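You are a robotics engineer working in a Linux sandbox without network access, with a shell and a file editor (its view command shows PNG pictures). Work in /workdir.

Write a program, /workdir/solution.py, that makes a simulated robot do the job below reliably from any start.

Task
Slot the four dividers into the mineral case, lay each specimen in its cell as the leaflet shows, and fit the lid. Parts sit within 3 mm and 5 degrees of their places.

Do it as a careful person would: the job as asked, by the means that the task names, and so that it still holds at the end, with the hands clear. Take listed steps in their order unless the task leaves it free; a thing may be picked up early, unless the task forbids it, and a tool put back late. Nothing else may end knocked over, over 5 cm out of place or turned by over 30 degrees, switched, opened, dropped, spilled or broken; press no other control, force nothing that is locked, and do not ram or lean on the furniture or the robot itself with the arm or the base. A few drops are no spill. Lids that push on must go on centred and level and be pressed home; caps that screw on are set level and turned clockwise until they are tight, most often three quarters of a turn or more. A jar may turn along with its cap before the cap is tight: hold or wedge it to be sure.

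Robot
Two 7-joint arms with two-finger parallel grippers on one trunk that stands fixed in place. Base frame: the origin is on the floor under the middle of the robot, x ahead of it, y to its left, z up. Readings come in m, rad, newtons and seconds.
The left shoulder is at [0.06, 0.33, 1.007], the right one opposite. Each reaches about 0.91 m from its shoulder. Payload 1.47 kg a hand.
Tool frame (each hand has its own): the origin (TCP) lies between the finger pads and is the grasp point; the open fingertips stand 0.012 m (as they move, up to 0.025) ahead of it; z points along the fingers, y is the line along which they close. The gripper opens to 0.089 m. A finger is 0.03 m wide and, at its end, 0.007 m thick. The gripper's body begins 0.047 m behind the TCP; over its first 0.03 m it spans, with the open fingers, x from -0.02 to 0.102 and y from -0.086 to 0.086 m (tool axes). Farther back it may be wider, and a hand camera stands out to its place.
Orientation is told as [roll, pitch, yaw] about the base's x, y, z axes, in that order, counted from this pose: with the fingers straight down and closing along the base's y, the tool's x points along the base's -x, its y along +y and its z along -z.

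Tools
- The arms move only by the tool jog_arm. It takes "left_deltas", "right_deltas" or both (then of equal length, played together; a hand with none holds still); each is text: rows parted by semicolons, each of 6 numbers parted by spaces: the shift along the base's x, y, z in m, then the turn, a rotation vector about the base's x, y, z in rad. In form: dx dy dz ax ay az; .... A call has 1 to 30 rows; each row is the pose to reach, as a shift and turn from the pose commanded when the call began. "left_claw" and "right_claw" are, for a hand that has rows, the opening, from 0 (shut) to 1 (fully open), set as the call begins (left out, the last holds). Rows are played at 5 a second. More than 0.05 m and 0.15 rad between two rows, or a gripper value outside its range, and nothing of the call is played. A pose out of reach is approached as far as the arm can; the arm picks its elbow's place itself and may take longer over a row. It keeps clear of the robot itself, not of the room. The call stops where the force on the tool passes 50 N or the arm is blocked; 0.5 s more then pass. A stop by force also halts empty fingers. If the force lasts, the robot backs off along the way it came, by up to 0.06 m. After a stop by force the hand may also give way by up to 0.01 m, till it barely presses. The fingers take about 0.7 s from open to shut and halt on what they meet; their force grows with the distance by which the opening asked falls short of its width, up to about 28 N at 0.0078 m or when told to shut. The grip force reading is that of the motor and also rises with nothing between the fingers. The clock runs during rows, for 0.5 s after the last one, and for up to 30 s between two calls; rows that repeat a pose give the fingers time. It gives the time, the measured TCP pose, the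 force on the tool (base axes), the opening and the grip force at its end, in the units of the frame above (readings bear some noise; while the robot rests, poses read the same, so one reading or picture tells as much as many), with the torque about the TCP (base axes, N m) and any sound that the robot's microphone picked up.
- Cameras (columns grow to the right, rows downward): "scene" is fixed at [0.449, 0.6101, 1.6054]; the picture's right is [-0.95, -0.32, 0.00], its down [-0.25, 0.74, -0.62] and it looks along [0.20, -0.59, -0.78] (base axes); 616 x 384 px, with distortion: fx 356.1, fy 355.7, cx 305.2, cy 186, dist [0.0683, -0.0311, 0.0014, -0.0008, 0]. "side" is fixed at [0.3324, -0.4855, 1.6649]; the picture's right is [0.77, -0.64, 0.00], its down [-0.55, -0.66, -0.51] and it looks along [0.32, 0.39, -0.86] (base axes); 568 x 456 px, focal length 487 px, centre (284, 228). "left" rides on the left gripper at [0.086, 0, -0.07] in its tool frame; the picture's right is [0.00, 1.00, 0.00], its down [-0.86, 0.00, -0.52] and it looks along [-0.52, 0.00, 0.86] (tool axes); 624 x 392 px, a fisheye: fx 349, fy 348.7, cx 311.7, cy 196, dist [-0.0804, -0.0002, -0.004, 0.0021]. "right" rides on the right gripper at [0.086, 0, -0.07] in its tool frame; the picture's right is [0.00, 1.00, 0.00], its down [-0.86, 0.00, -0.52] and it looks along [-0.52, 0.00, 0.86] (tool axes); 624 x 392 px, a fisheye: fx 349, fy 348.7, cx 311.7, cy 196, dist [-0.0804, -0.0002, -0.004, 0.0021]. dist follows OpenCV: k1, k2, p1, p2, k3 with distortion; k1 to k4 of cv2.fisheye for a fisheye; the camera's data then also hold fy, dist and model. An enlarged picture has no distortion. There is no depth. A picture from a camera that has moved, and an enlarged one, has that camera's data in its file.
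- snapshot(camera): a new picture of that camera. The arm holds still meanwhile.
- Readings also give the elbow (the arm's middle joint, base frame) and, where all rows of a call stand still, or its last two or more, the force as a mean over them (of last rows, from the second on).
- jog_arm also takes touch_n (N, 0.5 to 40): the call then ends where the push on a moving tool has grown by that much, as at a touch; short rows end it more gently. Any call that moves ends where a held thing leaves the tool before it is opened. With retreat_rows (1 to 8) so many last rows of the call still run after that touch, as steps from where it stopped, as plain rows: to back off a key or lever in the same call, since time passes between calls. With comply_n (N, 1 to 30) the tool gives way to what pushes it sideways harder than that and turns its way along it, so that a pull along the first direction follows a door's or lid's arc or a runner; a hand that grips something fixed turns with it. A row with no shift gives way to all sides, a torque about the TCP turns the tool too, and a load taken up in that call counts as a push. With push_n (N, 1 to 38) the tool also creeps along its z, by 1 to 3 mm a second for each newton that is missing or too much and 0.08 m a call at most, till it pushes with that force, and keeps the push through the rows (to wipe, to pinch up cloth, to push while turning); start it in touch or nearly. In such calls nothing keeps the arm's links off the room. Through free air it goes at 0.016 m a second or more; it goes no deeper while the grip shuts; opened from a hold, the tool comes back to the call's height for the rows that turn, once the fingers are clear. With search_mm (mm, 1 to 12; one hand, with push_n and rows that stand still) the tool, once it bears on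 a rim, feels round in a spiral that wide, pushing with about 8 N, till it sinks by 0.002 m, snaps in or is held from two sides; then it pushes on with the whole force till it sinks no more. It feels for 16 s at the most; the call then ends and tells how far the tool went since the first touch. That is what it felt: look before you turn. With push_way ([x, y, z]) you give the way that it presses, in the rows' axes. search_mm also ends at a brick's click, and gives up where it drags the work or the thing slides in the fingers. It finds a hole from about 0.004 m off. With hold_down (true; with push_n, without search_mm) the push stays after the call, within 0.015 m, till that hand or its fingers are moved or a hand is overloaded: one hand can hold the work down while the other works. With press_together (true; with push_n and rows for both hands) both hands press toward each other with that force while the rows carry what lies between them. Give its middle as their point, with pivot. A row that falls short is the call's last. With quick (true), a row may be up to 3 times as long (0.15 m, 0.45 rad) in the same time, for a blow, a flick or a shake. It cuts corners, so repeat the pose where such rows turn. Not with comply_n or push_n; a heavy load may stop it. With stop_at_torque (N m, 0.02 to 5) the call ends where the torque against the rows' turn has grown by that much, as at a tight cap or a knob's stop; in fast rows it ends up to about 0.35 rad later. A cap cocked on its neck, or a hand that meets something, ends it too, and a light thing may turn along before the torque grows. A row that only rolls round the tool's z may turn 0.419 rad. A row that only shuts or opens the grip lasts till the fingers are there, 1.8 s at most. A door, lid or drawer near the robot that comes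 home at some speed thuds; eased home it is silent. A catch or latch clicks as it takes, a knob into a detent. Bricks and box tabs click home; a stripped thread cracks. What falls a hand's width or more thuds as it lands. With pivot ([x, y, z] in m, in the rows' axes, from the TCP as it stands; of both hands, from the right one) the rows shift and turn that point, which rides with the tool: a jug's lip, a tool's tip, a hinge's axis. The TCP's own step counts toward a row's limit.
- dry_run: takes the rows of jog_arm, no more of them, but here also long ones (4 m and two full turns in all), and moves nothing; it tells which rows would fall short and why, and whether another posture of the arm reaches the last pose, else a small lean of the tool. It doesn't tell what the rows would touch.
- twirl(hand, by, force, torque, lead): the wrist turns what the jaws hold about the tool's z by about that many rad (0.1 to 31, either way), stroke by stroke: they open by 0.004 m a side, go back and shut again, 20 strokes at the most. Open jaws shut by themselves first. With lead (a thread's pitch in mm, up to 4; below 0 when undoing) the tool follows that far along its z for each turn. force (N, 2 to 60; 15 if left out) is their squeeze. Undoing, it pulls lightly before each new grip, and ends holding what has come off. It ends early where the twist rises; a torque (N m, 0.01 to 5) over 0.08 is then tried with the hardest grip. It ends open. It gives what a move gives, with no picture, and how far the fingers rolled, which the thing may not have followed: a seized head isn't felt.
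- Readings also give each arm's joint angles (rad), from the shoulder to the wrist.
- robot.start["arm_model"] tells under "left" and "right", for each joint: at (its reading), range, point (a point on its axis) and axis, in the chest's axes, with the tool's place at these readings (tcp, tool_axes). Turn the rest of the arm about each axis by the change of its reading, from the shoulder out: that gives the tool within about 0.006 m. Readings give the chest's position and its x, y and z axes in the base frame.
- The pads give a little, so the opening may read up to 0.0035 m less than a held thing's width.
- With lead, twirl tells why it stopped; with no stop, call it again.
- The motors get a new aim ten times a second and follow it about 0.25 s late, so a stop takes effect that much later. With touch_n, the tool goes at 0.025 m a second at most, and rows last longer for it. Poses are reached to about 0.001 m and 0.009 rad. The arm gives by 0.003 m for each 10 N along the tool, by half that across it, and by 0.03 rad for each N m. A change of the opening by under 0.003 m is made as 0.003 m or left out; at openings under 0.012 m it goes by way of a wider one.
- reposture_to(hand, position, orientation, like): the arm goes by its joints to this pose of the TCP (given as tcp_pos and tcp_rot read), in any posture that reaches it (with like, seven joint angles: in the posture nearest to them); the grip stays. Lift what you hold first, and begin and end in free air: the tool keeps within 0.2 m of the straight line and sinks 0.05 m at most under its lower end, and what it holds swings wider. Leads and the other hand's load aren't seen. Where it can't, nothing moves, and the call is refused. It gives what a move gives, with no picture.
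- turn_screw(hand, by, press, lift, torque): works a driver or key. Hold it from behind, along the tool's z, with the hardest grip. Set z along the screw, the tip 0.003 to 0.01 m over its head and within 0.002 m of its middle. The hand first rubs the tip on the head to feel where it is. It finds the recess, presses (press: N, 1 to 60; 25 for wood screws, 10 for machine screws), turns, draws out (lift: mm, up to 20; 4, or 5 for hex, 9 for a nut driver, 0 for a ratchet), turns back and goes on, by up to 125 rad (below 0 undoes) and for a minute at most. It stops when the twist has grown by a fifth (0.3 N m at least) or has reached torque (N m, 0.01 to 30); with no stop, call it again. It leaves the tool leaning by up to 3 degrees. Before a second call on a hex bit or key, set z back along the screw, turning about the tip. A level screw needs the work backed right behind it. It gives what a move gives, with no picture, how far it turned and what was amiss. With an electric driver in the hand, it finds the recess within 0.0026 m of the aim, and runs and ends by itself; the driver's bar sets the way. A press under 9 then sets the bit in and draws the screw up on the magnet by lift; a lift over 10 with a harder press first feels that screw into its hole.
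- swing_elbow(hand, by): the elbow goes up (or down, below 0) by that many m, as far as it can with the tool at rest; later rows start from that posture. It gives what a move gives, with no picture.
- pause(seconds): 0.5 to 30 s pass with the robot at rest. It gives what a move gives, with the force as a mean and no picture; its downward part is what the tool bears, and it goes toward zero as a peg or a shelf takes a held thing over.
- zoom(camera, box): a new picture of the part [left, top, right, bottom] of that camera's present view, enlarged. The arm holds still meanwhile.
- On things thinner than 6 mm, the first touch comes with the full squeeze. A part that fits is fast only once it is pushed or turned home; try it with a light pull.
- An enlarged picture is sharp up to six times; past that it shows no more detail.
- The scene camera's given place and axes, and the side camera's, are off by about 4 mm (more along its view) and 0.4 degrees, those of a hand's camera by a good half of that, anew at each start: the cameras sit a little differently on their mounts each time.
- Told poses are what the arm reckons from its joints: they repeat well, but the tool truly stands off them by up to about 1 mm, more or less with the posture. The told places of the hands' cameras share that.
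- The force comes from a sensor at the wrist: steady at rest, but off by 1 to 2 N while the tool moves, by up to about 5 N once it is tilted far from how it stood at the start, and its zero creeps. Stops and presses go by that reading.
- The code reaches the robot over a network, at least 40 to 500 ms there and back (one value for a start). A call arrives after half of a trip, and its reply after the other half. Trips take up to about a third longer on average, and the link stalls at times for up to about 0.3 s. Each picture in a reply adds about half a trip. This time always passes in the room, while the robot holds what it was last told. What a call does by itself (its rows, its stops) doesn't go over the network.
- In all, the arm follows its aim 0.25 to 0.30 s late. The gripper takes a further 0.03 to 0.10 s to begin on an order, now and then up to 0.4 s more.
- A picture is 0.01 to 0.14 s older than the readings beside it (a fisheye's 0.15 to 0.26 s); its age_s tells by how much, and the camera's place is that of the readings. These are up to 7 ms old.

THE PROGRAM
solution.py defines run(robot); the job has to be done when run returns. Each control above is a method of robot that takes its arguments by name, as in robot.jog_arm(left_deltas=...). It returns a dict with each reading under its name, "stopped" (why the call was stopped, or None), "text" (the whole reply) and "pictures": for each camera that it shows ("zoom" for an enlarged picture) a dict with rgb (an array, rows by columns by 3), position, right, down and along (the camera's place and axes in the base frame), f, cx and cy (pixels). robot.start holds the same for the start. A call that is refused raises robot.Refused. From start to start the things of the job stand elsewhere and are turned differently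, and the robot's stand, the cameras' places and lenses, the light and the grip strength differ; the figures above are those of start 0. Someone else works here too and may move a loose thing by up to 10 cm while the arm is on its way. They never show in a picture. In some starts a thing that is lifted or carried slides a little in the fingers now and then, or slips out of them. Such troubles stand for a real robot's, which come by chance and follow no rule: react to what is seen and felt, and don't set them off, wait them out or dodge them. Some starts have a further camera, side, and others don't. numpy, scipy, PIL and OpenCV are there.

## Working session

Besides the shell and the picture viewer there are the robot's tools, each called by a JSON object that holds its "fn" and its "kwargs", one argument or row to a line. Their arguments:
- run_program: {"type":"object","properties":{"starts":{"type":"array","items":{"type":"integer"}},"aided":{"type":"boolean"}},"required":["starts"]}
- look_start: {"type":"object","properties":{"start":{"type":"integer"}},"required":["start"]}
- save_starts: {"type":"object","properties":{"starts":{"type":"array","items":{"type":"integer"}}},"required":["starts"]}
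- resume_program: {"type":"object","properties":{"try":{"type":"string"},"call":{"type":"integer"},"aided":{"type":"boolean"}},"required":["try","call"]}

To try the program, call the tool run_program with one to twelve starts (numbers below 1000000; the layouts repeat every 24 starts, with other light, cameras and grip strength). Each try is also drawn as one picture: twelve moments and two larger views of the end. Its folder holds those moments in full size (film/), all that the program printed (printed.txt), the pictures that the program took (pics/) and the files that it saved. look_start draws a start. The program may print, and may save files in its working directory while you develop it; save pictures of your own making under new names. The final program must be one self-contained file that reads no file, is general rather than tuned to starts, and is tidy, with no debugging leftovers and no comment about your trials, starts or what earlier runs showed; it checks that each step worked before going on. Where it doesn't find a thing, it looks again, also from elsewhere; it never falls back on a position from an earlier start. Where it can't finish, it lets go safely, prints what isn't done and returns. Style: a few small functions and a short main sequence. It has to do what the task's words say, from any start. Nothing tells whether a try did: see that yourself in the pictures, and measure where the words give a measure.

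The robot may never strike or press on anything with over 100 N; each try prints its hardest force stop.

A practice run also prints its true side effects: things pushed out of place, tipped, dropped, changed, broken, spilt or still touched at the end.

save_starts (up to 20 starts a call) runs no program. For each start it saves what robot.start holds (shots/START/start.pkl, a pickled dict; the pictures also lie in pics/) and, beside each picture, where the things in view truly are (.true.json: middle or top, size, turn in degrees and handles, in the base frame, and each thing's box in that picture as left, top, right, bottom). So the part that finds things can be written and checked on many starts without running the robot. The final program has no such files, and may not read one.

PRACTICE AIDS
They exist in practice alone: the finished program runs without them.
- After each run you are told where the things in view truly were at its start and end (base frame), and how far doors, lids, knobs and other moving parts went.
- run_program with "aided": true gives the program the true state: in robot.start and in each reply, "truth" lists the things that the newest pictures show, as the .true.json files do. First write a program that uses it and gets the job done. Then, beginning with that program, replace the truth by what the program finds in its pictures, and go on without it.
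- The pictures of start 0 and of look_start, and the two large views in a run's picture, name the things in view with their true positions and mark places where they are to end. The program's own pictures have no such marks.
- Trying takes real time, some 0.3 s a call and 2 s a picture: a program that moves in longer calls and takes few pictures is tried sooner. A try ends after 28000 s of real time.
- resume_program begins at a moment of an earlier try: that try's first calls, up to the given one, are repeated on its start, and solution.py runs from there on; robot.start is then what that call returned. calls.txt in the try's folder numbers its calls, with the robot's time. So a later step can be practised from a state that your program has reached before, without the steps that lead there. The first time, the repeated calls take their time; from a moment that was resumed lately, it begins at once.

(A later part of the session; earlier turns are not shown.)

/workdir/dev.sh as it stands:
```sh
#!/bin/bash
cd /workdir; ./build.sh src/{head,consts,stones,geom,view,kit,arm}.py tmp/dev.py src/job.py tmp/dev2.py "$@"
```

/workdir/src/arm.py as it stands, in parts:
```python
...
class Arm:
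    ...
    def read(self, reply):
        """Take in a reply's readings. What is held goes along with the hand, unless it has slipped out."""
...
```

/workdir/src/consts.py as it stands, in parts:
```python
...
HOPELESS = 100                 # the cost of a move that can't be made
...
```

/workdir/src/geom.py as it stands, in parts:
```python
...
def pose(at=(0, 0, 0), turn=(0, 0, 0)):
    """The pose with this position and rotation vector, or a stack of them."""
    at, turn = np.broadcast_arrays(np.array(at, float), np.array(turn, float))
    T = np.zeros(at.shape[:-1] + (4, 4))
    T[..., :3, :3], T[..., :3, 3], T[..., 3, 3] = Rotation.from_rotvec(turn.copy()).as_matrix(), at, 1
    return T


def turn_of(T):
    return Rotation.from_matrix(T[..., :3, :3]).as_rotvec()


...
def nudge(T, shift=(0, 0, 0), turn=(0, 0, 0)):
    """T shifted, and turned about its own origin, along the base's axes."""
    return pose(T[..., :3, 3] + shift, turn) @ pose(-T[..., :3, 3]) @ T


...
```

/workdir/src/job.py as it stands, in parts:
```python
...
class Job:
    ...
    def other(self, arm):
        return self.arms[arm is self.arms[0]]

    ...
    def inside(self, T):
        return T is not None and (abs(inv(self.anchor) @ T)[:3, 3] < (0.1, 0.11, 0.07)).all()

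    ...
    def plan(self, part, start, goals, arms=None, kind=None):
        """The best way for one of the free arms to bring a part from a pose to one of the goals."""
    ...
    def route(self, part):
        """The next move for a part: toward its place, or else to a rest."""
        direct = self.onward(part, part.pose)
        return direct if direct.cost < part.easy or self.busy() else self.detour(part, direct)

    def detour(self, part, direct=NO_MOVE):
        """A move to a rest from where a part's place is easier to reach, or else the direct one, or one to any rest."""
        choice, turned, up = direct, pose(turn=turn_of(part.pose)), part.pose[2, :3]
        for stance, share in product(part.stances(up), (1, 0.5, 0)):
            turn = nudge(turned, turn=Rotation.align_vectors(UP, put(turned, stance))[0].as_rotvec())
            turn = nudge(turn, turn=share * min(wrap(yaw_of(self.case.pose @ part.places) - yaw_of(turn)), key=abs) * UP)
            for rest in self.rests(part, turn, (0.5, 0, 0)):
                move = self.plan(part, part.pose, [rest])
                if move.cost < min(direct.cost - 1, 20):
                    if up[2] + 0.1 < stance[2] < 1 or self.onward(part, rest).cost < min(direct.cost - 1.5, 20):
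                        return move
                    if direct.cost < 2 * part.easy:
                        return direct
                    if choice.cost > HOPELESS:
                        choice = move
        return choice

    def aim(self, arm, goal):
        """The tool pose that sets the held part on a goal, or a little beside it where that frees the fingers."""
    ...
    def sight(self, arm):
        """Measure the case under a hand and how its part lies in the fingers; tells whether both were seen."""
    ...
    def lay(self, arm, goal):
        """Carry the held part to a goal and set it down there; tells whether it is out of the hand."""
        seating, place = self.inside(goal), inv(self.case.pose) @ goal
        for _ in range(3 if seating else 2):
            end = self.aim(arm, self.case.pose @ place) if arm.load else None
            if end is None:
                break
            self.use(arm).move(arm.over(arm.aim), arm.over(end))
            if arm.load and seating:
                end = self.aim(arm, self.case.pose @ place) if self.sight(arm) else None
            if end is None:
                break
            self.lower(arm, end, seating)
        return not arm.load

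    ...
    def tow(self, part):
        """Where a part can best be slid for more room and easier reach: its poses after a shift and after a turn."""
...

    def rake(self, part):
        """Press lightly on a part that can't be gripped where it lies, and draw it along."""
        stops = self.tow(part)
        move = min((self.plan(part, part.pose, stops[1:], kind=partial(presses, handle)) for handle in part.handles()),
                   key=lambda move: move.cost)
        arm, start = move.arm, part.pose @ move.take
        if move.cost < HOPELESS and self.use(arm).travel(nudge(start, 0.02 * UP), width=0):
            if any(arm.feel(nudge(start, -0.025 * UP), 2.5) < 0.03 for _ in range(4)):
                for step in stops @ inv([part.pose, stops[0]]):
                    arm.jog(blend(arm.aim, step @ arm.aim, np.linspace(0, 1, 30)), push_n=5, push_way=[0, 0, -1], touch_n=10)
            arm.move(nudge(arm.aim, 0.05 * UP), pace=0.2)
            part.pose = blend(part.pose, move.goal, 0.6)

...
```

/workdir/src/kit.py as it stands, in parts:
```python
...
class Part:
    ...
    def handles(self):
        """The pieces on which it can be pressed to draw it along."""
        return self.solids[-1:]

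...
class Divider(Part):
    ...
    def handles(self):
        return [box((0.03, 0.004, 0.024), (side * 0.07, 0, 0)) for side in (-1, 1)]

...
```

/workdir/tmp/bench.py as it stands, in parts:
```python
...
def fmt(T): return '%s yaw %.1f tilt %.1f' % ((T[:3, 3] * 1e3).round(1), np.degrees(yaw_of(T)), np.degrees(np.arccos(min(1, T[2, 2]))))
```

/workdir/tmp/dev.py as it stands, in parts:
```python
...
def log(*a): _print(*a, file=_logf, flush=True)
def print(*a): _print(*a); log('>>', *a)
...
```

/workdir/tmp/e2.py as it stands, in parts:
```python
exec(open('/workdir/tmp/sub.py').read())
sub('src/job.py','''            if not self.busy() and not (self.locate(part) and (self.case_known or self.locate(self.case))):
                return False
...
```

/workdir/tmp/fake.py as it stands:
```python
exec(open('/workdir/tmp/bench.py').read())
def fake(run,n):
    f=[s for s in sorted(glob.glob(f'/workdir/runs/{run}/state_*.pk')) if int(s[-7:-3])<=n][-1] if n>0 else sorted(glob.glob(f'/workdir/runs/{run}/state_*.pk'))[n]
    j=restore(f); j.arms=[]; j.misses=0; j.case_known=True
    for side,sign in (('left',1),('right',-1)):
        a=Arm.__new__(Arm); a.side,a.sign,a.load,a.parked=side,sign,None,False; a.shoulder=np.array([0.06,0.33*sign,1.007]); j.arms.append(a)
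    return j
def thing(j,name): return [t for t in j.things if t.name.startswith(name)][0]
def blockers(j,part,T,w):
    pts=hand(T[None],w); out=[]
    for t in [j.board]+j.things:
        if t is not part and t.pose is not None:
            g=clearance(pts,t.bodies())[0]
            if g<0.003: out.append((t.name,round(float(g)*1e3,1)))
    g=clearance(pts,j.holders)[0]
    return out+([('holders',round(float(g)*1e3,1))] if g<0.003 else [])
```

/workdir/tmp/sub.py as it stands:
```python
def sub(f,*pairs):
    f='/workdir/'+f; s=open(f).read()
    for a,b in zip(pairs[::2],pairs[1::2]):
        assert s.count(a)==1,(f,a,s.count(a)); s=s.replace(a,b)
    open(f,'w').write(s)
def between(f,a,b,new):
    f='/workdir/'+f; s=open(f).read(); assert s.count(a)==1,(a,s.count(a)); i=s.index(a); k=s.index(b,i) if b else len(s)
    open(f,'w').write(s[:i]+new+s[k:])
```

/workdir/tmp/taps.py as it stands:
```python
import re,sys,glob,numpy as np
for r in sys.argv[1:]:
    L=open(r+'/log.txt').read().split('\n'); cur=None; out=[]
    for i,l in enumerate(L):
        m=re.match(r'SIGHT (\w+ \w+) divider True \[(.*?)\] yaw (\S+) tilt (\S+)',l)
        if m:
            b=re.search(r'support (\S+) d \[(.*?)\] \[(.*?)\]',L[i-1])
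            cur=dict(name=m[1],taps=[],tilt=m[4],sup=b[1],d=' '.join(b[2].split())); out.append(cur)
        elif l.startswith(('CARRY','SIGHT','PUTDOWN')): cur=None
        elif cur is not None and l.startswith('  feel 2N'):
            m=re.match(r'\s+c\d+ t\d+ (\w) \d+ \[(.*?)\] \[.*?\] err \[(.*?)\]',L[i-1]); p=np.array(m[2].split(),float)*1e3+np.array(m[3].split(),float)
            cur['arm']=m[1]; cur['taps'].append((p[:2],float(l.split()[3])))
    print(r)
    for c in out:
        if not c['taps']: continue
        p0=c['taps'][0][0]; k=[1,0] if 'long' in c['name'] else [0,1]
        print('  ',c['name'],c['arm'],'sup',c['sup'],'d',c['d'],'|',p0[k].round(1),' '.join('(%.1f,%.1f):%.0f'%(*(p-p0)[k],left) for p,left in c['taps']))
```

```bash
cd /workdir; cat > tmp/e3.py <<'E'
exec(open('/workdir/tmp/sub.py').read())
sub('src/job.py','''        choice, turned, up = direct, pose(turn=turn_of(part.pose)), part.pose[2, :3]
''','''        choice, turned, up = direct, pose(turn=turn_of(part.pose)), part.pose[2, :3]
        aloft = nudge(turned, (0.55, part.pose[1, 3], 0.85))
        if direct.cost > HOPELESS and self.plan(part, part.pose, [aloft]).cost > HOPELESS:
            return direct
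''','''        stops = self.tow(part)
''','''        stops = self.centring(part) if part in self.specimens and self.inside(part.pose) else self.tow(part)
''','''                for step in stops @ inv([part.pose, stops[0]]):
''','''                for step in stops @ inv([part.pose, *stops[:-1]]):
''','''self.plan(part, part.pose, stops[1:], kind''','''self.plan(part, part.pose, stops[-1:], kind''',
'''    def rake(self, part):''','''    def centring(self, part):
        """The pose of a specimen once it is slid to the middle of the cell in which it lies."""
        shifts = [(self.case.pose @ other.places[0] - part.pose)[:3, 3] * (1, 1, 0) for other in self.specimens]
        return nudge(part.pose, [min(shifts, key=norm)])

    def rake(self, part):''')
E
python3 tmp/e3.py; cat > tmp/t5.py <<'E'
exec(open('/workdir/tmp/fake.py').read())
import re
txt=open('/workdir/runs/034_start43/log.txt').read()
n=[int(m[2]) for m in re.finditer(r'c(\d+) look (\d+)',txt) if int(m[1])<=746][-1]
j=fake('034_start43',n); p=thing(j,'obs'); print(fmt(p.pose))
t=time.time(); m=j.route(p); print(m.cost,time.time()-t)
st=j.centring(p); print(st.shape,fmt(st[0]), (st@inv([p.pose,*st[:-1]])).round(4))
t=time.time(); m=j.plan(p,p.pose,st[-1:],kind=partial(presses,p.handles()[0])); print(m.cost,time.time()-t)
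E
python3 tmp/t5.py; grep -E "^(MEASURE|ROUTE|RAKE|TAKE|INSTALL|CARRY|SIGHT|DETOUR|INSPECT|UNSTACK|SWEEP|PUTDOWN)" runs/034_start43/log.txt | grep -v "^TAKE.*True" | sed 's/ divider//; s/  */ /g' | cut -c1-140 | tail -n +151 | grep -v "^MEASURE.*True"; python3 tmp/taps.py runs/034* | cut -c1-200
```

```text
[615.5  13.6 767.9] yaw 3.1 tilt 0.3
110.55072656628498 20.69312047958374
(1, 4, 4) [616.4   2.7 767.9] yaw 3.1 tilt 0.3 [[[ 1.    -0.     0.     0.001]
  [-0.     1.    -0.    -0.011]
  [-0.     0.     1.     0.   ]
  [ 0.     0.     0.     1.   ]]]
5.047417564195193 10.611629247665405
INSPECT missing ['obsidian'] call 1054 (18s)
UNSTACK call 1054 (0s)
INSTALL obsidian True call 1063 t 4861 (1s)
INSPECT missing [] call 1180 (17s)
ROUTE lid left seat cost 0.3 w 21.5+16.0 take [-0.51 0.03 -0.02] hold [-0.51 0.03 -0.01] (3s)
SIGHT lid True [674.3 3.5 816. ] yaw 0.2 tilt 0.4 (1s)
CARRY lid off [ 0.3 -0.6 -0.2] mm [0.1 0.1 0.2] deg (2s)
INSTALL lid True call 1207 t 5173 (6s)
runs/034_start43
   far long l sup 0.92 d 0.3 -0.2 0.7 | [ 20.6 703.4] (0.0,0.0):32 (-0.1,-0.3):3
   near long r sup 0.96 d -0.1 0.5 0.8 | [ -1.1 643.3] (0.0,0.0):4
   left short l sup 0.93 d 0.1 -0. 0.3 | [667.9  36.9] (0.0,0.0):2
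   right short r sup 0.90 d 0.3 0.7 0.7 | [664.6 -30.9] (0.0,0.0):15
```

```bash
cd /workdir; awk '/SIGHT far long/{p=1} p{print; n++} n>12{exit}' runs/034_start43/log.txt | cut -c1-130; cat tmp/taps.py
```

```text
SIGHT far long divider True [703.9   3.3 816.2] yaw 90.1 tilt 0.1  (1s)
  aim off [ 0. -0. -0.] gap 0.4 (1s)
   c486 t2972 l 2 [0.7032 0.0212 0.832 ] [-1.57  0.   -0.23] err [ 0.3 -0.2  0.6] [-3.  4. -1.] F [-2.4, -0.6, -0.2] w 0.0039 25.9
   c487 t2974 l 32 [0.7032 0.0212 0.7945] [-1.57  0.   -0.23] err [ 0.2 -0.6 32.3] [-3.  4. -1.] F [-2.7, -1.3, -0.2] w 0.0039 25.
  feel 2N left 32.3 (0s)
   c488 t2975 l 2 [0.7032 0.02   0.832 ] [-1.57  0.   -0.23] err [0.2 0.6 0.4] [-3.  4. -1.] F [-2.4, -0.6, -0.4] w 0.0039 25.5 q 
   c489 t2982 l 32 [0.7032 0.02   0.7945] [-1.57  0.   -0.23] err [-0.1  0.5  2.8] [-2.  4. -3.] F [-2.4, -1.0, -0.4] w 0.0039 25.
  feel 2N left 2.9 (0s)
   c490 t2983 l 9 [0.7032 0.02   0.7895] [-1.57  0.   -0.23] err [0.2 0.5 7.8] [-2.  3.  0.] F [-2.3, -1.0, -0.2] w 0.0039 25.5 q 
  feel 6N left 7.8 (0s)
   c491 t2985 l 2 [0.7032 0.0202 0.7964] [-1.57 -0.   -0.23] err [0.2 0.3 0.8] [-1.  2.  1.] F [-2.4, -0.9, -0.7] w 0.0159 0.2 q [
   c492 t2987 l 10 [0.7033 0.0318 0.8452] [-1.57 -0.   -0.23] err [-0.2  0.1  0.4] [ 6. -2. -2.] F [-2.5, -1.0, -0.1] w 0.0159 0.0
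CARRY far long divider off [-0.7 -0.1 -0.2] mm [0.2 0.1 0. ] deg (4s)
import re,sys,glob,numpy as np
for r in sys.argv[1:]:
    L=open(r+'/log.txt').read().split('\n'); cur=None; out=[]
    for i,l in enumerate(L):
        m=re.match(r'SIGHT (\w+ \w+) divider True \[(.*?)\] yaw (\S+) tilt (\S+)',l)
        if m:
            b=re.search(r'support (\S+) d \[(.*?)\] \[(.*?)\]',L[i-1])
            cur=dict(name=m[1],taps=[],tilt=m[4],sup=b[1],d=' '.join(b[2].split())); out.append(cur)
        elif l.startswith(('CARRY','SIGHT','PUTDOWN')): cur=None
        elif cur is not None and l.startswith('  feel 2N'):
            m=re.match(r'\s+c\d+ t\d+ (\w) \d+ \[(.*?)\] \[.*?\] err \[(.*?)\]',L[i-1]); p=np.array(m[2].split(),float)*1e3+np.array(m[3].split(),float)
            cur['arm']=m[1]; cur['taps'].append((p[:2],float(l.split()[3])))
    print(r)
    for c in out:
        if not c['taps']: continue
        p0=c['taps'][0][0]; k=[1,0] if 'long' in c['name'] else [0,1]
        print('  ',c['name'],c['arm'],'sup',c['sup'],'d',c['d'],'|',p0[k].round(1),' '.join('(%.1f,%.1f):%.0f'%(*(p-p0)[k],left) for p,left in c['taps']))
```

```bash
cd /workdir; ./dev.sh; python3 -c "import ast;ast.parse(open('solution.py').read())"; mkdir -p old/src10; cp src/* old/src10
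```

```text
(no output)
```

{"fn": "run_program", "kwargs": {
  "starts": [44,45,46,47,48,49,50,51]
}}

```text
start 44: the program crashed; ended at 173 s after 54 calls; force stops 0; side effects: none; picture: runs/035_start44/film.png
truly, at the start (base frame, m): mineral case middle [0.675, 0.055, 0.767], turned -90.0 degrees; long divider middle [0.55, 0.32, 0.76], turned -90.0 degrees; short divider middle [0.77, -0.21, 0.76], turned -90.0 degrees; long divider middle [0.59, 0.32, 0.76], turned -90.0 degrees; short divider middle [0.81, -0.21, 0.76], turned -90.0 degrees; jasper specimen middle [0.625, -0.319, 0.759], turned -26.0 degrees; malachite specimen middle [0.742, -0.351, 0.754], turned 111.0 degrees; quartz specimen middle [0.701, -0.21, 0.759], turned -107.0 degrees; sodalite specimen middle [0.712, -0.263, 0.759], turned -91.0 degrees; sulphur specimen middle [0.632, -0.136, 0.759], turned -113.0 degrees; amethyst specimen middle [0.563, -0.283, 0.759], turned -102.0 degrees; rhodonite specimen middle [0.563, -0.21, 0.759], turned -104.0 degrees; obsidian specimen middle [0.695, -0.152, 0.759], turned -83.0 degrees; calcite specimen middle [0.647, -0.194, 0.759], turned 178.0 degrees; glazed case lid middle [0.752, 0.389, 0.764], turned 179.0 degrees; blue craft board middle [0.685, 0.055, 0.748], turned -90.0 degrees
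truly, at the end (base frame, m): mineral case middle [0.674, 0.055, 0.767], turned -90.0 degrees; long divider middle [0.55, 0.32, 0.76], turned -90.0 degrees; short divider middle [0.77, -0.21, 0.76], turned -90.0 degrees; long divider middle [0.692, 0.087, 0.786], turned -90.0 degrees; short divider middle [0.81, -0.21, 0.76], turned -90.0 degrees; jasper specimen middle [0.625, -0.319, 0.759], turned -26.0 degrees; malachite specimen middle [0.742, -0.351, 0.754], turned 111.0 degrees; quartz specimen middle [0.701, -0.21, 0.759], turned -107.0 degrees; sodalite specimen middle [0.712, -0.263, 0.759], turned -91.0 degrees; sulphur specimen middle [0.631, -0.136, 0.759], turned -113.0 degrees; amethyst specimen middle [0.563, -0.283, 0.759], turned -102.0 degrees; rhodonite specimen middle [0.563, -0.21, 0.759], turned -104.0 degrees; obsidian specimen middle [0.694, -0.152, 0.759], turned -83.0 degrees; calcite specimen middle [0.647, -0.194, 0.759], turned 178.0 degrees; glazed case lid middle [0.751, 0.389, 0.764], turned 179.0 degrees; blue craft board middle [0.685, 0.055, 0.748], turned -90.0 degrees
Traceback (most recent call last):
  File "solution.py", line 1439, in run
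    if job.prepare() and job.fill():
                         ~~~~~~~~^^
  File "solution.py", line 1415, in fill
    if all(self.install(part) for part in self.dividers if part not in self.done):
       ~~~^^^^^^^^^^^^^^^^^^^^^^^^^^^^^^^^^^^^^^^^^^^^^^^^^^^^^^^^^^^^^^^^^^^^^^^
  File "solution.py", line 1415, in <genexpr>
    if all(self.install(part) for part in self.dividers if part not in self.done):
           ~~~~~~~~~~~~^^^^^^
  File "solution.py", line 1497, in _limited
    out = _install(self, part); self.limit = 1e9
  File "solution.py", line 1461, in g
    t0 = _time.process_time(); out = f(self, *a, **k); TAG[0] = old
                                     ~^^^^^^^^^^^^^^^
  File "solution.py", line 1381, in install
    self.carry(part, move)
    ~~~~~~~~~~^^^^^^^^^^^^
  File "solution.py", line 1461, in g
    t0 = _time.process_time(); out = f(self, *a, **k); TAG[0] = old
                                     ~^^^^^^^^^^^^^^^
  File "solution.py", line 1315, in carry
    elif not self.lay(arm, move.goal):
             ~~~~~~~~^^^^^^^^^^^^^^^^
  File "solution.py", line 1507, in _drop
    if not plan or not self.inside(goal): return _lay(self, arm, goal)
                                                 ~~~~^^^^^^^^^^^^^^^^^
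  File "solution.py", line 1299, in lay
    self.lower(arm, end, seating)
    ~~~~~~~~~~^^^^^^^^^^^^^^^^^^^
  File "solution.py", line 1275, in lower
    for _ in range(part.taps if seating else 1):
                   ^^^^^^^^^
AttributeError: 'NoneType' object has no attribute 'taps'

start 45: the program crashed; ended at 528 s after 166 calls; force stops 0; side effects: none; picture: runs/035_start45/film.png
truly, at the start (base frame, m): mineral case middle [0.674, 0.055, 0.767], turned -90.0 degrees; long divider middle [0.55, 0.32, 0.76], turned -90.0 degrees; short divider middle [0.77, -0.21, 0.76], turned -90.0 degrees; long divider middle [0.59, 0.32, 0.76], turned -90.0 degrees; short divider middle [0.81, -0.21, 0.76], turned -90.0 degrees; jasper specimen middle [0.663, -0.152, 0.759], turned 26.0 degrees; malachite specimen middle [0.564, -0.135, 0.759], turned -63.0 degrees; quartz specimen middle [0.701, -0.209, 0.759], turned -107.0 degrees; sodalite specimen middle [0.701, -0.283, 0.759], turned -113.0 degrees; sulphur specimen middle [0.705, -0.352, 0.751], turned 145.0 degrees; amethyst specimen middle [0.566, -0.194, 0.759], turned -26.0 degrees; rhodonite specimen middle [0.607, -0.345, 0.755], turned 49.0 degrees; obsidian specimen middle [0.719, -0.141, 0.759], turned -84.0 degrees; calcite specimen middle [0.632, -0.21, 0.759], turned -107.0 degrees; glazed case lid middle [0.767, 0.412, 0.763], turned -167.0 degrees
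truly, at the end (base frame, m): mineral case middle [0.673, 0.055, 0.767], turned -90.0 degrees; long divider middle [0.704, 0.055, 0.768], turned -90.0 degrees; short divider middle [0.675, 0.089, 0.768], turned 180.0 degrees; long divider middle [0.644, 0.055, 0.768], turned -90.0 degrees; short divider middle [0.826, -0.213, 0.754], turned -90.0 degrees; jasper specimen middle [0.662, -0.153, 0.759], turned 26.0 degrees; malachite specimen middle [0.562, -0.135, 0.759], turned -63.0 degrees; quartz specimen middle [0.699, -0.21, 0.759], turned -107.0 degrees; sodalite specimen middle [0.699, -0.283, 0.759], turned -113.0 degrees; sulphur specimen middle [0.705, -0.352, 0.751], turned 145.0 degrees; amethyst specimen middle [0.564, -0.194, 0.759], turned -27.0 degrees; rhodonite specimen middle [0.607, -0.345, 0.755], turned 50.0 degrees; obsidian specimen middle [0.717, -0.141, 0.759], turned -85.0 degrees; calcite specimen middle [0.63, -0.21, 0.759], turned -107.0 degrees; glazed case lid middle [0.767, 0.411, 0.763], turned -167.0 degrees; folded teal t-shirt middle [0.965, -0.329, 0.771], turned -89.0 degrees
Traceback (most recent call last):
  File "solution.py", line 1439, in run
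    if job.prepare() and job.fill():
                         ~~~~~~~~^^
  File "solution.py", line 1415, in fill
    if all(self.install(part) for part in self.dividers if part not in self.done):
       ~~~^^^^^^^^^^^^^^^^^^^^^^^^^^^^^^^^^^^^^^^^^^^^^^^^^^^^^^^^^^^^^^^^^^^^^^^
  File "solution.py", line 1415, in <genexpr>
    if all(self.install(part) for part in self.dividers if part not in self.done):
           ~~~~~~~~~~~~^^^^^^
  File "solution.py", line 1497, in _limited
    out = _install(self, part); self.limit = 1e9
  File "solution.py", line 1461, in g
    t0 = _time.process_time(); out = f(self, *a, **k); TAG[0] = old
                                     ~^^^^^^^^^^^^^^^
  File "solution.py", line 1381, in install
    self.carry(part, move)
    ~~~~~~~~~~^^^^^^^^^^^^
  File "solution.py", line 1461, in g
    t0 = _time.process_time(); out = f(self, *a, **k); TAG[0] = old
                                     ~^^^^^^^^^^^^^^^
  File "solution.py", line 1315, in carry
    elif not self.lay(arm, move.goal):
             ~~~~~~~~^^^^^^^^^^^^^^^^
  File "solution.py", line 1507, in _drop
    if not plan or not self.inside(goal): return _lay(self, arm, goal)
                                                 ~~~~^^^^^^^^^^^^^^^^^
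  File "solution.py", line 1299, in lay
    self.lower(arm, end, seating)
    ~~~~~~~~~~^^^^^^^^^^^^^^^^^^^
  File "solution.py", line 1275, in lower
    for _ in range(part.taps if seating else 1):
                   ^^^^^^^^^
AttributeError: 'NoneType' object has no attribute 'taps'

start 46: the program crashed; ended at 1970 s after 696 calls; force stops 0; side effects: none; picture: runs/035_start46/film.png
truly, at the start (base frame, m): mineral case middle [0.674, 0.055, 0.767], turned -90.0 degrees; long divider middle [0.55, 0.32, 0.76], turned -90.0 degrees; short divider middle [0.77, -0.21, 0.76], turned -90.0 degrees; long divider middle [0.59, 0.32, 0.76], turned -90.0 degrees; short divider middle [0.81, -0.21, 0.76], turned -90.0 degrees; jasper specimen middle [0.671, -0.221, 0.759], turned -133.0 degrees; malachite specimen middle [0.558, -0.154, 0.759], turned -138.0 degrees; quartz specimen middle [0.732, -0.194, 0.759], turned 160.0 degrees; sodalite specimen middle [0.762, -0.332, 0.759], turned 9.0 degrees; sulphur specimen middle [0.712, -0.354, 0.751], turned -86.0 degrees; amethyst specimen middle [0.563, -0.282, 0.759], turned -102.0 degrees; rhodonite specimen middle [0.638, -0.35, 0.754], turned -52.0 degrees; obsidian specimen middle [0.701, -0.136, 0.759], turned -66.0 degrees; calcite specimen middle [0.609, -0.218, 0.759], turned 118.0 degrees; glazed case lid middle [0.743, 0.418, 0.764], turned 110.0 degrees; blue craft board middle [0.685, 0.055, 0.748], turned -90.0 degrees
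truly, at the end (base frame, m): mineral case middle [0.674, 0.053, 0.767], turned -90.0 degrees; long divider middle [0.645, 0.054, 0.768], turned -90.0 degrees; short divider middle [0.675, 0.088, 0.768], turned 180.0 degrees; long divider middle [0.705, 0.053, 0.768], turned -90.0 degrees; short divider middle [0.675, 0.02, 0.768], turned -180.0 degrees; jasper specimen middle [0.737, 0.121, 0.767], turned -91.0 degrees; malachite specimen middle [0.738, 0.054, 0.767], turned -91.0 degrees; quartz specimen middle [0.737, -0.014, 0.767], turned -90.0 degrees; sodalite specimen middle [0.677, 0.121, 0.767], turned -90.0 degrees; sulphur specimen middle [0.677, 0.053, 0.767], turned -89.0 degrees; amethyst specimen middle [0.676, -0.014, 0.767], turned -89.0 degrees; rhodonite specimen middle [0.618, 0.12, 0.767], turned -91.0 degrees; obsidian specimen middle [0.617, 0.053, 0.767], turned -90.0 degrees; calcite specimen middle [0.618, -0.016, 0.767], turned -90.0 degrees; glazed case lid middle [0.722, 0.303, 0.764], turned 103.0 degrees; blue craft board middle [0.683, 0.055, 0.748], turned -90.0 degrees
Traceback (most recent call last):
  File "solution.py", line 1440, in run
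    job.install(job.lid)
    ~~~~~~~~~~~^^^^^^^^^
  File "solution.py", line 1497, in _limited
    out = _install(self, part); self.limit = 1e9
  File "solution.py", line 1461, in g
    t0 = _time.process_time(); out = f(self, *a, **k); TAG[0] = old
                                     ~^^^^^^^^^^^^^^^
  File "solution.py", line 1381, in install
    self.carry(part, move)
    ~~~~~~~~~~^^^^^^^^^^^^
  File "solution.py", line 1461, in g
    t0 = _time.process_time(); out = f(self, *a, **k); TAG[0] = old
                                     ~^^^^^^^^^^^^^^^
  File "solution.py", line 1315, in carry
    elif not self.lay(arm, move.goal):
             ~~~~~~~~^^^^^^^^^^^^^^^^
  File "solution.py", line 1507, in _drop
    if not plan or not self.inside(goal): return _lay(self, arm, goal)
                                                 ~~~~^^^^^^^^^^^^^^^^^
  File "solution.py", line 1299, in lay
    self.lower(arm, end, seating)
    ~~~~~~~~~~^^^^^^^^^^^^^^^^^^^
  File "solution.py", line 1275, in lower
    for _ in range(part.taps if seating else 1):
                   ^^^^^^^^^
AttributeError: 'NoneType' object has no attribute 'taps'

start 47: the program ran to its end; ended at 1643 s after 625 calls; force stops 0; side effects: none; picture: runs/035_start47/film.png
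truly, at the start (base frame, m): mineral case middle [0.675, -0.045, 0.767], turned -90.0 degrees; long divider middle [0.55, 0.22, 0.76], turned -90.0 degrees; short divider middle [0.77, -0.31, 0.76], turned -90.0 degrees; long divider middle [0.59, 0.22, 0.76], turned -90.0 degrees; short divider middle [0.81, -0.31, 0.76], turned -90.0 degrees; jasper specimen middle [0.565, -0.391, 0.759], turned 107.0 degrees; malachite specimen middle [0.564, -0.235, 0.759], turned -63.0 degrees; quartz specimen middle [0.714, -0.322, 0.759], turned -64.0 degrees; sodalite specimen middle [0.685, -0.431, 0.759], turned -96.0 degrees; sulphur specimen middle [0.632, -0.235, 0.759], turned -113.0 degrees; amethyst specimen middle [0.587, -0.455, 0.751], turned 129.0 degrees; rhodonite specimen middle [0.563, -0.31, 0.759], turned -104.0 degrees; obsidian specimen middle [0.701, -0.236, 0.759], turned -66.0 degrees; calcite specimen middle [0.649, -0.319, 0.759], turned -103.0 degrees; glazed case lid middle [0.748, 0.291, 0.764], turned 104.0 degrees; blue craft board middle [0.685, -0.045, 0.748], turned -90.0 degrees
truly, at the end (base frame, m): mineral case middle [0.675, -0.046, 0.767], turned -90.0 degrees; long divider middle [0.706, -0.046, 0.768], turned -90.0 degrees; short divider middle [0.676, -0.08, 0.768], turned 180.0 degrees; long divider middle [0.646, -0.045, 0.768], turned -90.0 degrees; short divider middle [0.676, -0.011, 0.768], turned 180.0 degrees; jasper specimen middle [0.74, 0.022, 0.767], turned -91.0 degrees; malachite specimen middle [0.739, -0.046, 0.767], turned -90.0 degrees; quartz specimen middle [0.74, -0.115, 0.767], turned -90.0 degrees; sodalite specimen middle [0.68, 0.022, 0.767], turned -90.0 degrees; sulphur specimen middle [0.679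, -0.048, 0.767], turned -89.0 degrees; amethyst specimen middle [0.678, -0.113, 0.767], turned -90.0 degrees; rhodonite specimen middle [0.62, 0.022, 0.767], turned -90.0 degrees; obsidian specimen middle [0.619, -0.045, 0.767], turned -90.0 degrees; calcite specimen middle [0.618, -0.114, 0.767], turned -91.0 degrees; glazed case lid middle [0.676, -0.046, 0.797], turned 90.0 degrees
The case is fitted, filled and closed.

start 48: the program crashed; ended at 168 s after 52 calls; force stops 0; side effects: none; picture: runs/035_start48/film.png
truly, at the start (base frame, m): mineral case middle [0.674, 0.005, 0.767], turned -90.0 degrees; long divider middle [0.55, 0.27, 0.76], turned -90.0 degrees; short divider middle [0.77, -0.26, 0.76], turned -90.0 degrees; long divider middle [0.59, 0.27, 0.76], turned -90.0 degrees; short divider middle [0.81, -0.26, 0.76], turned -90.0 degrees; jasper specimen middle [0.562, -0.232, 0.759], turned 66.0 degrees; malachite specimen middle [0.667, -0.403, 0.751], turned -151.0 degrees; quartz specimen middle [0.708, -0.272, 0.759], turned 8.0 degrees; sodalite specimen middle [0.785, -0.384, 0.759], turned -11.0 degrees; sulphur specimen middle [0.632, -0.185, 0.759], turned -113.0 degrees; amethyst specimen middle [0.712, -0.344, 0.759], turned 40.0 degrees; rhodonite specimen middle [0.593, -0.393, 0.756], turned 76.0 degrees; obsidian specimen middle [0.699, -0.211, 0.759], turned -88.0 degrees; calcite specimen middle [0.632, -0.26, 0.759], turned -107.0 degrees; glazed case lid middle [0.748, 0.315, 0.764], turned 174.0 degrees
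truly, at the end (base frame, m): mineral case middle [0.674, 0.005, 0.767], turned -90.0 degrees; long divider middle [0.55, 0.27, 0.76], turned -90.0 degrees; short divider middle [0.77, -0.26, 0.76], turned -90.0 degrees; long divider middle [0.59, 0.27, 0.76], turned -90.0 degrees; short divider middle [0.81, -0.26, 0.76], turned -90.0 degrees; jasper specimen middle [0.562, -0.232, 0.759], turned 66.0 degrees; malachite specimen middle [0.667, -0.403, 0.751], turned -151.0 degrees; quartz specimen middle [0.708, -0.272, 0.759], turned 8.0 degrees; sodalite specimen middle [0.785, -0.384, 0.759], turned -11.0 degrees; sulphur specimen middle [0.632, -0.185, 0.759], turned -113.0 degrees; amethyst specimen middle [0.712, -0.344, 0.759], turned 40.0 degrees; rhodonite specimen middle [0.593, -0.393, 0.756], turned 76.0 degrees; obsidian specimen middle [0.698, -0.211, 0.759], turned -88.0 degrees; calcite specimen middle [0.632, -0.26, 0.759], turned -107.0 degrees; glazed case lid middle [0.748, 0.315, 0.764], turned 174.0 degrees; blue craft board middle [0.685, 0.005, 0.748], turned -90.0 degrees
Traceback (most recent call last):
  File "solution.py", line 1439, in run
    if job.prepare() and job.fill():
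                         ~~~~~~~~^^
  File "solution.py", line 1415, in fill
    if all(self.install(part) for part in self.dividers if part not in self.done):
       ~~~^^^^^^^^^^^^^^^^^^^^^^^^^^^^^^^^^^^^^^^^^^^^^^^^^^^^^^^^^^^^^^^^^^^^^^^
  File "solution.py", line 1415, in <genexpr>
    if all(self.install(part) for part in self.dividers if part not in self.done):
           ~~~~~~~~~~~~^^^^^^
  File "solution.py", line 1497, in _limited
    out = _install(self, part); self.limit = 1e9
  File "solution.py", line 1461, in g
    t0 = _time.process_time(); out = f(self, *a, **k); TAG[0] = old
                                     ~^^^^^^^^^^^^^^^
  File "solution.py", line 1381, in install
    self.carry(part, move)
    ~~~~~~~~~~^^^^^^^^^^^^
  File "solution.py", line 1461, in g
    t0 = _time.process_time(); out = f(self, *a, **k); TAG[0] = old
                                     ~^^^^^^^^^^^^^^^
  File "solution.py", line 1315, in carry
    elif not self.lay(arm, move.goal):
             ~~~~~~~~^^^^^^^^^^^^^^^^
  File "solution.py", line 1507, in _drop
    if not plan or not self.inside(goal): return _lay(self, arm, goal)
                                                 ~~~~^^^^^^^^^^^^^^^^^
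  File "solution.py", line 1299, in lay
    self.lower(arm, end, seating)
    ~~~~~~~~~~^^^^^^^^^^^^^^^^^^^
  File "solution.py", line 1275, in lower
    for _ in range(part.taps if seating else 1):
                   ^^^^^^^^^
AttributeError: 'NoneType' object has no attribute 'taps'

start 49: the program ran to its end; ended at 1764 s after 644 calls; force stops 0; side effects: none; picture: runs/035_start49/film.png
truly, at the start (base frame, m): mineral case middle [0.675, -0.045, 0.767], turned -90.0 degrees; long divider middle [0.55, 0.22, 0.76], turned -90.0 degrees; short divider middle [0.77, -0.31, 0.76], turned -90.0 degrees; long divider middle [0.59, 0.22, 0.76], turned -90.0 degrees; short divider middle [0.81, -0.31, 0.76], turned -90.0 degrees; jasper specimen middle [0.657, -0.43, 0.759], turned -156.0 degrees; malachite specimen middle [0.589, -0.245, 0.759], turned 164.0 degrees; quartz specimen middle [0.73, -0.241, 0.759], turned 160.0 degrees; sodalite specimen middle [0.713, -0.371, 0.759], turned -49.0 degrees; sulphur specimen middle [0.651, -0.237, 0.759], turned -19.0 degrees; amethyst specimen middle [0.595, -0.366, 0.759], turned 63.0 degrees; rhodonite specimen middle [0.563, -0.31, 0.759], turned -104.0 degrees; obsidian specimen middle [0.75, -0.448, 0.755], turned -38.0 degrees; calcite specimen middle [0.721, -0.293, 0.759], turned 6.0 degrees; glazed case lid middle [0.73, 0.225, 0.764], turned -90.0 degrees
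truly, at the end (base frame, m): mineral case middle [0.674, -0.046, 0.767], turned -90.0 degrees; long divider middle [0.644, -0.047, 0.768], turned -90.0 degrees; short divider middle [0.674, -0.08, 0.768], turned -180.0 degrees; long divider middle [0.704, -0.046, 0.768], turned -90.0 degrees; short divider middle [0.674, -0.012, 0.768], turned -180.0 degrees; jasper specimen middle [0.737, 0.022, 0.767], turned -90.0 degrees; malachite specimen middle [0.737, -0.045, 0.767], turned -89.0 degrees; quartz specimen middle [0.738, -0.114, 0.767], turned -90.0 degrees; sodalite specimen middle [0.676, 0.022, 0.767], turned -90.0 degrees; sulphur specimen middle [0.677, -0.047, 0.767], turned -89.0 degrees; amethyst specimen middle [0.678, -0.114, 0.767], turned -90.0 degrees; rhodonite specimen middle [0.617, 0.021, 0.767], turned -90.0 degrees; obsidian specimen middle [0.617, -0.046, 0.767], turned -90.0 degrees; calcite specimen middle [0.616, -0.115, 0.767], turned -90.0 degrees; glazed case lid middle [0.675, -0.046, 0.797], turned -90.0 degrees
The case is fitted, filled and closed.

start 50: the program crashed; ended at 435 s after 129 calls; force stops 0; side effects: none; picture: runs/035_start50/film.png
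truly, at the start (base frame, m): mineral case middle [0.674, 0.055, 0.767], turned -90.0 degrees; long divider middle [0.55, 0.32, 0.76], turned -90.0 degrees; short divider middle [0.77, -0.21, 0.76], turned -90.0 degrees; long divider middle [0.59, 0.32, 0.76], turned -90.0 degrees; short divider middle [0.81, -0.21, 0.76], turned -90.0 degrees; jasper specimen middle [0.685, -0.347, 0.754], turned -176.0 degrees; malachite specimen middle [0.564, -0.135, 0.759], turned -63.0 degrees; quartz specimen middle [0.67, -0.203, 0.759], turned 100.0 degrees; sodalite specimen middle [0.779, -0.335, 0.759], turned 164.0 degrees; sulphur specimen middle [0.558, -0.343, 0.756], turned -38.0 degrees; amethyst specimen middle [0.619, -0.205, 0.759], turned -77.0 degrees; rhodonite specimen middle [0.72, -0.285, 0.759], turned 40.0 degrees; obsidian specimen middle [0.701, -0.136, 0.759], turned -66.0 degrees; calcite specimen middle [0.622, -0.351, 0.751], turned 119.0 degrees; glazed case lid middle [0.769, 0.395, 0.763], turned 96.0 degrees; blue craft board middle [0.685, 0.055, 0.748], turned -90.0 degrees
truly, at the end (base frame, m): mineral case middle [0.674, 0.055, 0.767], turned -90.0 degrees; long divider middle [0.645, 0.055, 0.768], turned -90.0 degrees; short divider middle [0.776, -0.212, 0.764], turned -90.0 degrees; long divider middle [0.705, 0.055, 0.768], turned -90.0 degrees; short divider middle [0.81, -0.21, 0.76], turned -90.0 degrees; jasper specimen middle [0.685, -0.347, 0.754], turned -176.0 degrees; malachite specimen middle [0.563, -0.135, 0.759], turned -63.0 degrees; quartz specimen middle [0.67, -0.203, 0.759], turned 100.0 degrees; sodalite specimen middle [0.779, -0.335, 0.759], turned 164.0 degrees; sulphur specimen middle [0.557, -0.343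, 0.755], turned -38.0 degrees; amethyst specimen middle [0.619, -0.205, 0.759], turned -77.0 degrees; rhodonite specimen middle [0.72, -0.285, 0.759], turned 40.0 degrees; obsidian specimen middle [0.701, -0.136, 0.759], turned -66.0 degrees; calcite specimen middle [0.622, -0.351, 0.751], turned 119.0 degrees; glazed case lid middle [0.769, 0.395, 0.763], turned 96.0 degrees; folded teal t-shirt middle [0.965, -0.329, 0.771], turned -89.0 degrees
Traceback (most recent call last):
  File "solution.py", line 1439, in run
    if job.prepare() and job.fill():
                         ~~~~~~~~^^
  File "solution.py", line 1415, in fill
    if all(self.install(part) for part in self.dividers if part not in self.done):
       ~~~^^^^^^^^^^^^^^^^^^^^^^^^^^^^^^^^^^^^^^^^^^^^^^^^^^^^^^^^^^^^^^^^^^^^^^^
  File "solution.py", line 1415, in <genexpr>
    if all(self.install(part) for part in self.dividers if part not in self.done):
           ~~~~~~~~~~~~^^^^^^
  File "solution.py", line 1497, in _limited
    out = _install(self, part); self.limit = 1e9
  File "solution.py", line 1461, in g
    t0 = _time.process_time(); out = f(self, *a, **k); TAG[0] = old
                                     ~^^^^^^^^^^^^^^^
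  File "solution.py", line 1381, in install
    self.carry(part, move)
    ~~~~~~~~~~^^^^^^^^^^^^
  File "solution.py", line 1461, in g
    t0 = _time.process_time(); out = f(self, *a, **k); TAG[0] = old
                                     ~^^^^^^^^^^^^^^^
  File "solution.py", line 1315, in carry
    elif not self.lay(arm, move.goal):
             ~~~~~~~~^^^^^^^^^^^^^^^^
  File "solution.py", line 1507, in _drop
    if not plan or not self.inside(goal): return _lay(self, arm, goal)
                                                 ~~~~^^^^^^^^^^^^^^^^^
  File "solution.py", line 1299, in lay
    self.lower(arm, end, seating)
    ~~~~~~~~~~^^^^^^^^^^^^^^^^^^^
  File "solution.py", line 1275, in lower
    for _ in range(part.taps if seating else 1):
                   ^^^^^^^^^
AttributeError: 'NoneType' object has no attribute 'taps'

start 51: the program crashed; ended at 330 s after 96 calls; force stops 0; side effects: none; picture: runs/035_start51/film.png
truly, at the start (base frame, m): mineral case middle [0.674, -0.095, 0.767], turned -90.0 degrees; long divider middle [0.55, 0.17, 0.76], turned -90.0 degrees; short divider middle [0.77, -0.36, 0.76], turned -90.0 degrees; long divider middle [0.59, 0.17, 0.76], turned -90.0 degrees; short divider middle [0.81, -0.36, 0.76], turned -90.0 degrees; jasper specimen middle [0.632, -0.433, 0.759], turned -85.0 degrees; malachite specimen middle [0.564, -0.285, 0.759], turned -63.0 degrees; quartz specimen middle [0.724, -0.497, 0.754], turned -176.0 degrees; sodalite specimen middle [0.7, -0.376, 0.759], turned -31.0 degrees; sulphur specimen middle [0.593, -0.494, 0.755], turned -61.0 degrees; amethyst specimen middle [0.563, -0.433, 0.759], turned -102.0 degrees; rhodonite specimen middle [0.563, -0.36, 0.759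], turned -104.0 degrees; obsidian specimen middle [0.643, -0.289, 0.759], turned -103.0 degrees; calcite specimen middle [0.632, -0.36, 0.759], turned -107.0 degrees; glazed case lid middle [0.73, 0.175, 0.764], turned -90.0 degrees; blue craft board middle [0.685, -0.095, 0.748], turned -90.0 degrees
truly, at the end (base frame, m): mineral case middle [0.674, -0.095, 0.767], turned -90.0 degrees; long divider middle [0.55, 0.169, 0.76], turned -90.0 degrees; short divider middle [0.77, -0.36, 0.76], turned -90.0 degrees; long divider middle [0.705, -0.096, 0.768], turned -90.0 degrees; short divider middle [0.81, -0.36, 0.76], turned -90.0 degrees; jasper specimen middle [0.632, -0.433, 0.759], turned -85.0 degrees; malachite specimen middle [0.564, -0.285, 0.759], turned -63.0 degrees; quartz specimen middle [0.724, -0.497, 0.754], turned -176.0 degrees; sodalite specimen middle [0.7, -0.376, 0.759], turned -31.0 degrees; sulphur specimen middle [0.593, -0.494, 0.755], turned -61.0 degrees; amethyst specimen middle [0.563, -0.433, 0.759], turned -102.0 degrees; rhodonite specimen middle [0.563, -0.36, 0.759], turned -104.0 degrees; obsidian specimen middle [0.643, -0.289, 0.759], turned -102.0 degrees; calcite specimen middle [0.632, -0.36, 0.759], turned -107.0 degrees; glazed case lid middle [0.73, 0.175, 0.764], turned -90.0 degrees; blue craft board middle [0.685, -0.095, 0.748], turned -90.0 degrees
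Traceback (most recent call last):
  File "solution.py", line 1439, in run
    if job.prepare() and job.fill():
                         ~~~~~~~~^^
  File "solution.py", line 1415, in fill
    if all(self.install(part) for part in self.dividers if part not in self.done):
       ~~~^^^^^^^^^^^^^^^^^^^^^^^^^^^^^^^^^^^^^^^^^^^^^^^^^^^^^^^^^^^^^^^^^^^^^^^
  File "solution.py", line 1415, in <genexpr>
    if all(self.install(part) for part in self.dividers if part not in self.done):
           ~~~~~~~~~~~~^^^^^^
  File "solution.py", line 1497, in _limited
    out = _install(self, part); self.limit = 1e9
  File "solution.py", line 1461, in g
    t0 = _time.process_time(); out = f(self, *a, **k); TAG[0] = old
                                     ~^^^^^^^^^^^^^^^
  File "solution.py", line 1381, in install
    self.carry(part, move)
    ~~~~~~~~~~^^^^^^^^^^^^
  File "solution.py", line 1461, in g
    t0 = _time.process_time(); out = f(self, *a, **k); TAG[0] = old
                                     ~^^^^^^^^^^^^^^^
  File "solution.py", line 1315, in carry
    elif not self.lay(arm, move.goal):
             ~~~~~~~~^^^^^^^^^^^^^^^^
  File "solution.py", line 1507, in _drop
    if not plan or not self.inside(goal): return _lay(self, arm, goal)
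                                                 ~~~~^^^^^^^^^^^^^^^^^
  File "solution.py", line 1299, in lay
    self.lower(arm, end, seating)
    ~~~~~~~~~~^^^^^^^^^^^^^^^^^^^
  File "solution.py", line 1275, in lower
    for _ in range(part.taps if seating else 1):
                   ^^^^^^^^^
AttributeError: 'NoneType' object has no attribute 'taps'
```

```bash
cd /workdir; cat > tmp/e4.py <<'E'
exec(open('/workdir/tmp/sub.py').read())
sub('src/job.py','''                end = self.aim(arm, self.case.pose @ place) if self.sight(arm) else None
            if end is None:
                break
''','''                end = self.aim(arm, self.case.pose @ place) if self.sight(arm) else None
            if end is None or not arm.load:
                break
''')
E
python3 tmp/e4.py; ./dev.sh; sed -n '/def sight/,/def carry/p' src/job.py
```

```text
    def sight(self, arm):
        """Measure the case under a hand and how its part lies in the fingers; tells whether both were seen."""
        part, views = arm.load, self.follow_case(arm)
        if not self.case_known:
            return False
        if part is not self.lid:
            views = [self.spotter(arm) if isinstance(part, Divider) else arm.look(part.pose[:3, 3], 0.07)]
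        slides = [pose(drop * UP, (0, tilt, 0)) for drop in (0, 0.003, 0.006) for tilt in sorted(0.03 * np.arange(-4, 5), key=abs)]
        T, support = part.best(self.upon(part, views), arm.pose @ np.array(slides) @ arm.grip, part.slide, part.marks)
        if support > part.glimpse:
            part.pose, arm.grip = T, inv(arm.pose) @ T
        return support > part.glimpse

    def lower(self, arm, end, seating):
        """Lower the held part by touch and let it go. Where it catches, it is tried round where it has sunk deepest."""
        part, deepest, tries = arm.load, np.inf, 0
        for _ in range(part.taps if seating else 1):
            aside = nudge(end, part.pose[:3, :3] @ part.probe(tries, deepest) * (1, 1, 0))
            if not (arm.load and arm.move(arm.over(aside, RIM + 0.004))):
                return
            left, tries = arm.feel(nudge(aside, -0.003 * UP), 2.0) - 0.003, tries + 1
            if left < deepest - 0.002:
                end, deepest, tries = aside, left, 1
            if arm.load and seating and left < part.lead:
                left = arm.feel(nudge(aside, -0.008 * UP), part.press, 0.001) - 0.008
            if left < (max(0.0025, part.lead / 3) if seating else 0.01) or not arm.load:
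                arm.let_go(part.release, snug=seating and part in self.specimens)

    def lay(self, arm, goal):
        """Carry the held part to a goal and set it down there; tells whether it is out of the hand."""
        seating, place = self.inside(goal), inv(self.case.pose) @ goal
        for _ in range(3 if seating else 2):
            end = self.aim(arm, self.case.pose @ place) if arm.load else None
            if end is None:
                break
            self.use(arm).move(arm.over(arm.aim), arm.over(end))
            if arm.load and seating:
                end = self.aim(arm, self.case.pose @ place) if self.sight(arm) else None
            if end is None or not arm.load:
                break
            self.lower(arm, end, seating)
        return not arm.load

    def put_down(self, arm, home=None):
        """Free a hand of its part: back where it lay, or on a free place, or else right where it is."""
        goals = [] if home is None or self.inside(home) or home[2, 3] > 0.85 else [home]
        if not any(self.lay(arm, goal) for goal in goals + self.rests(arm.load, pose(turn=turn_of(arm.load.pose)), arm.pose[:3, 3] - (0.1, 0, 0))):
            arm.feel(nudge(arm.aim, (BOARD - arm.aim[2, 3]) * UP), 2.0)
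            arm.let_go(0.01)

    def carry(self, part, move):
```

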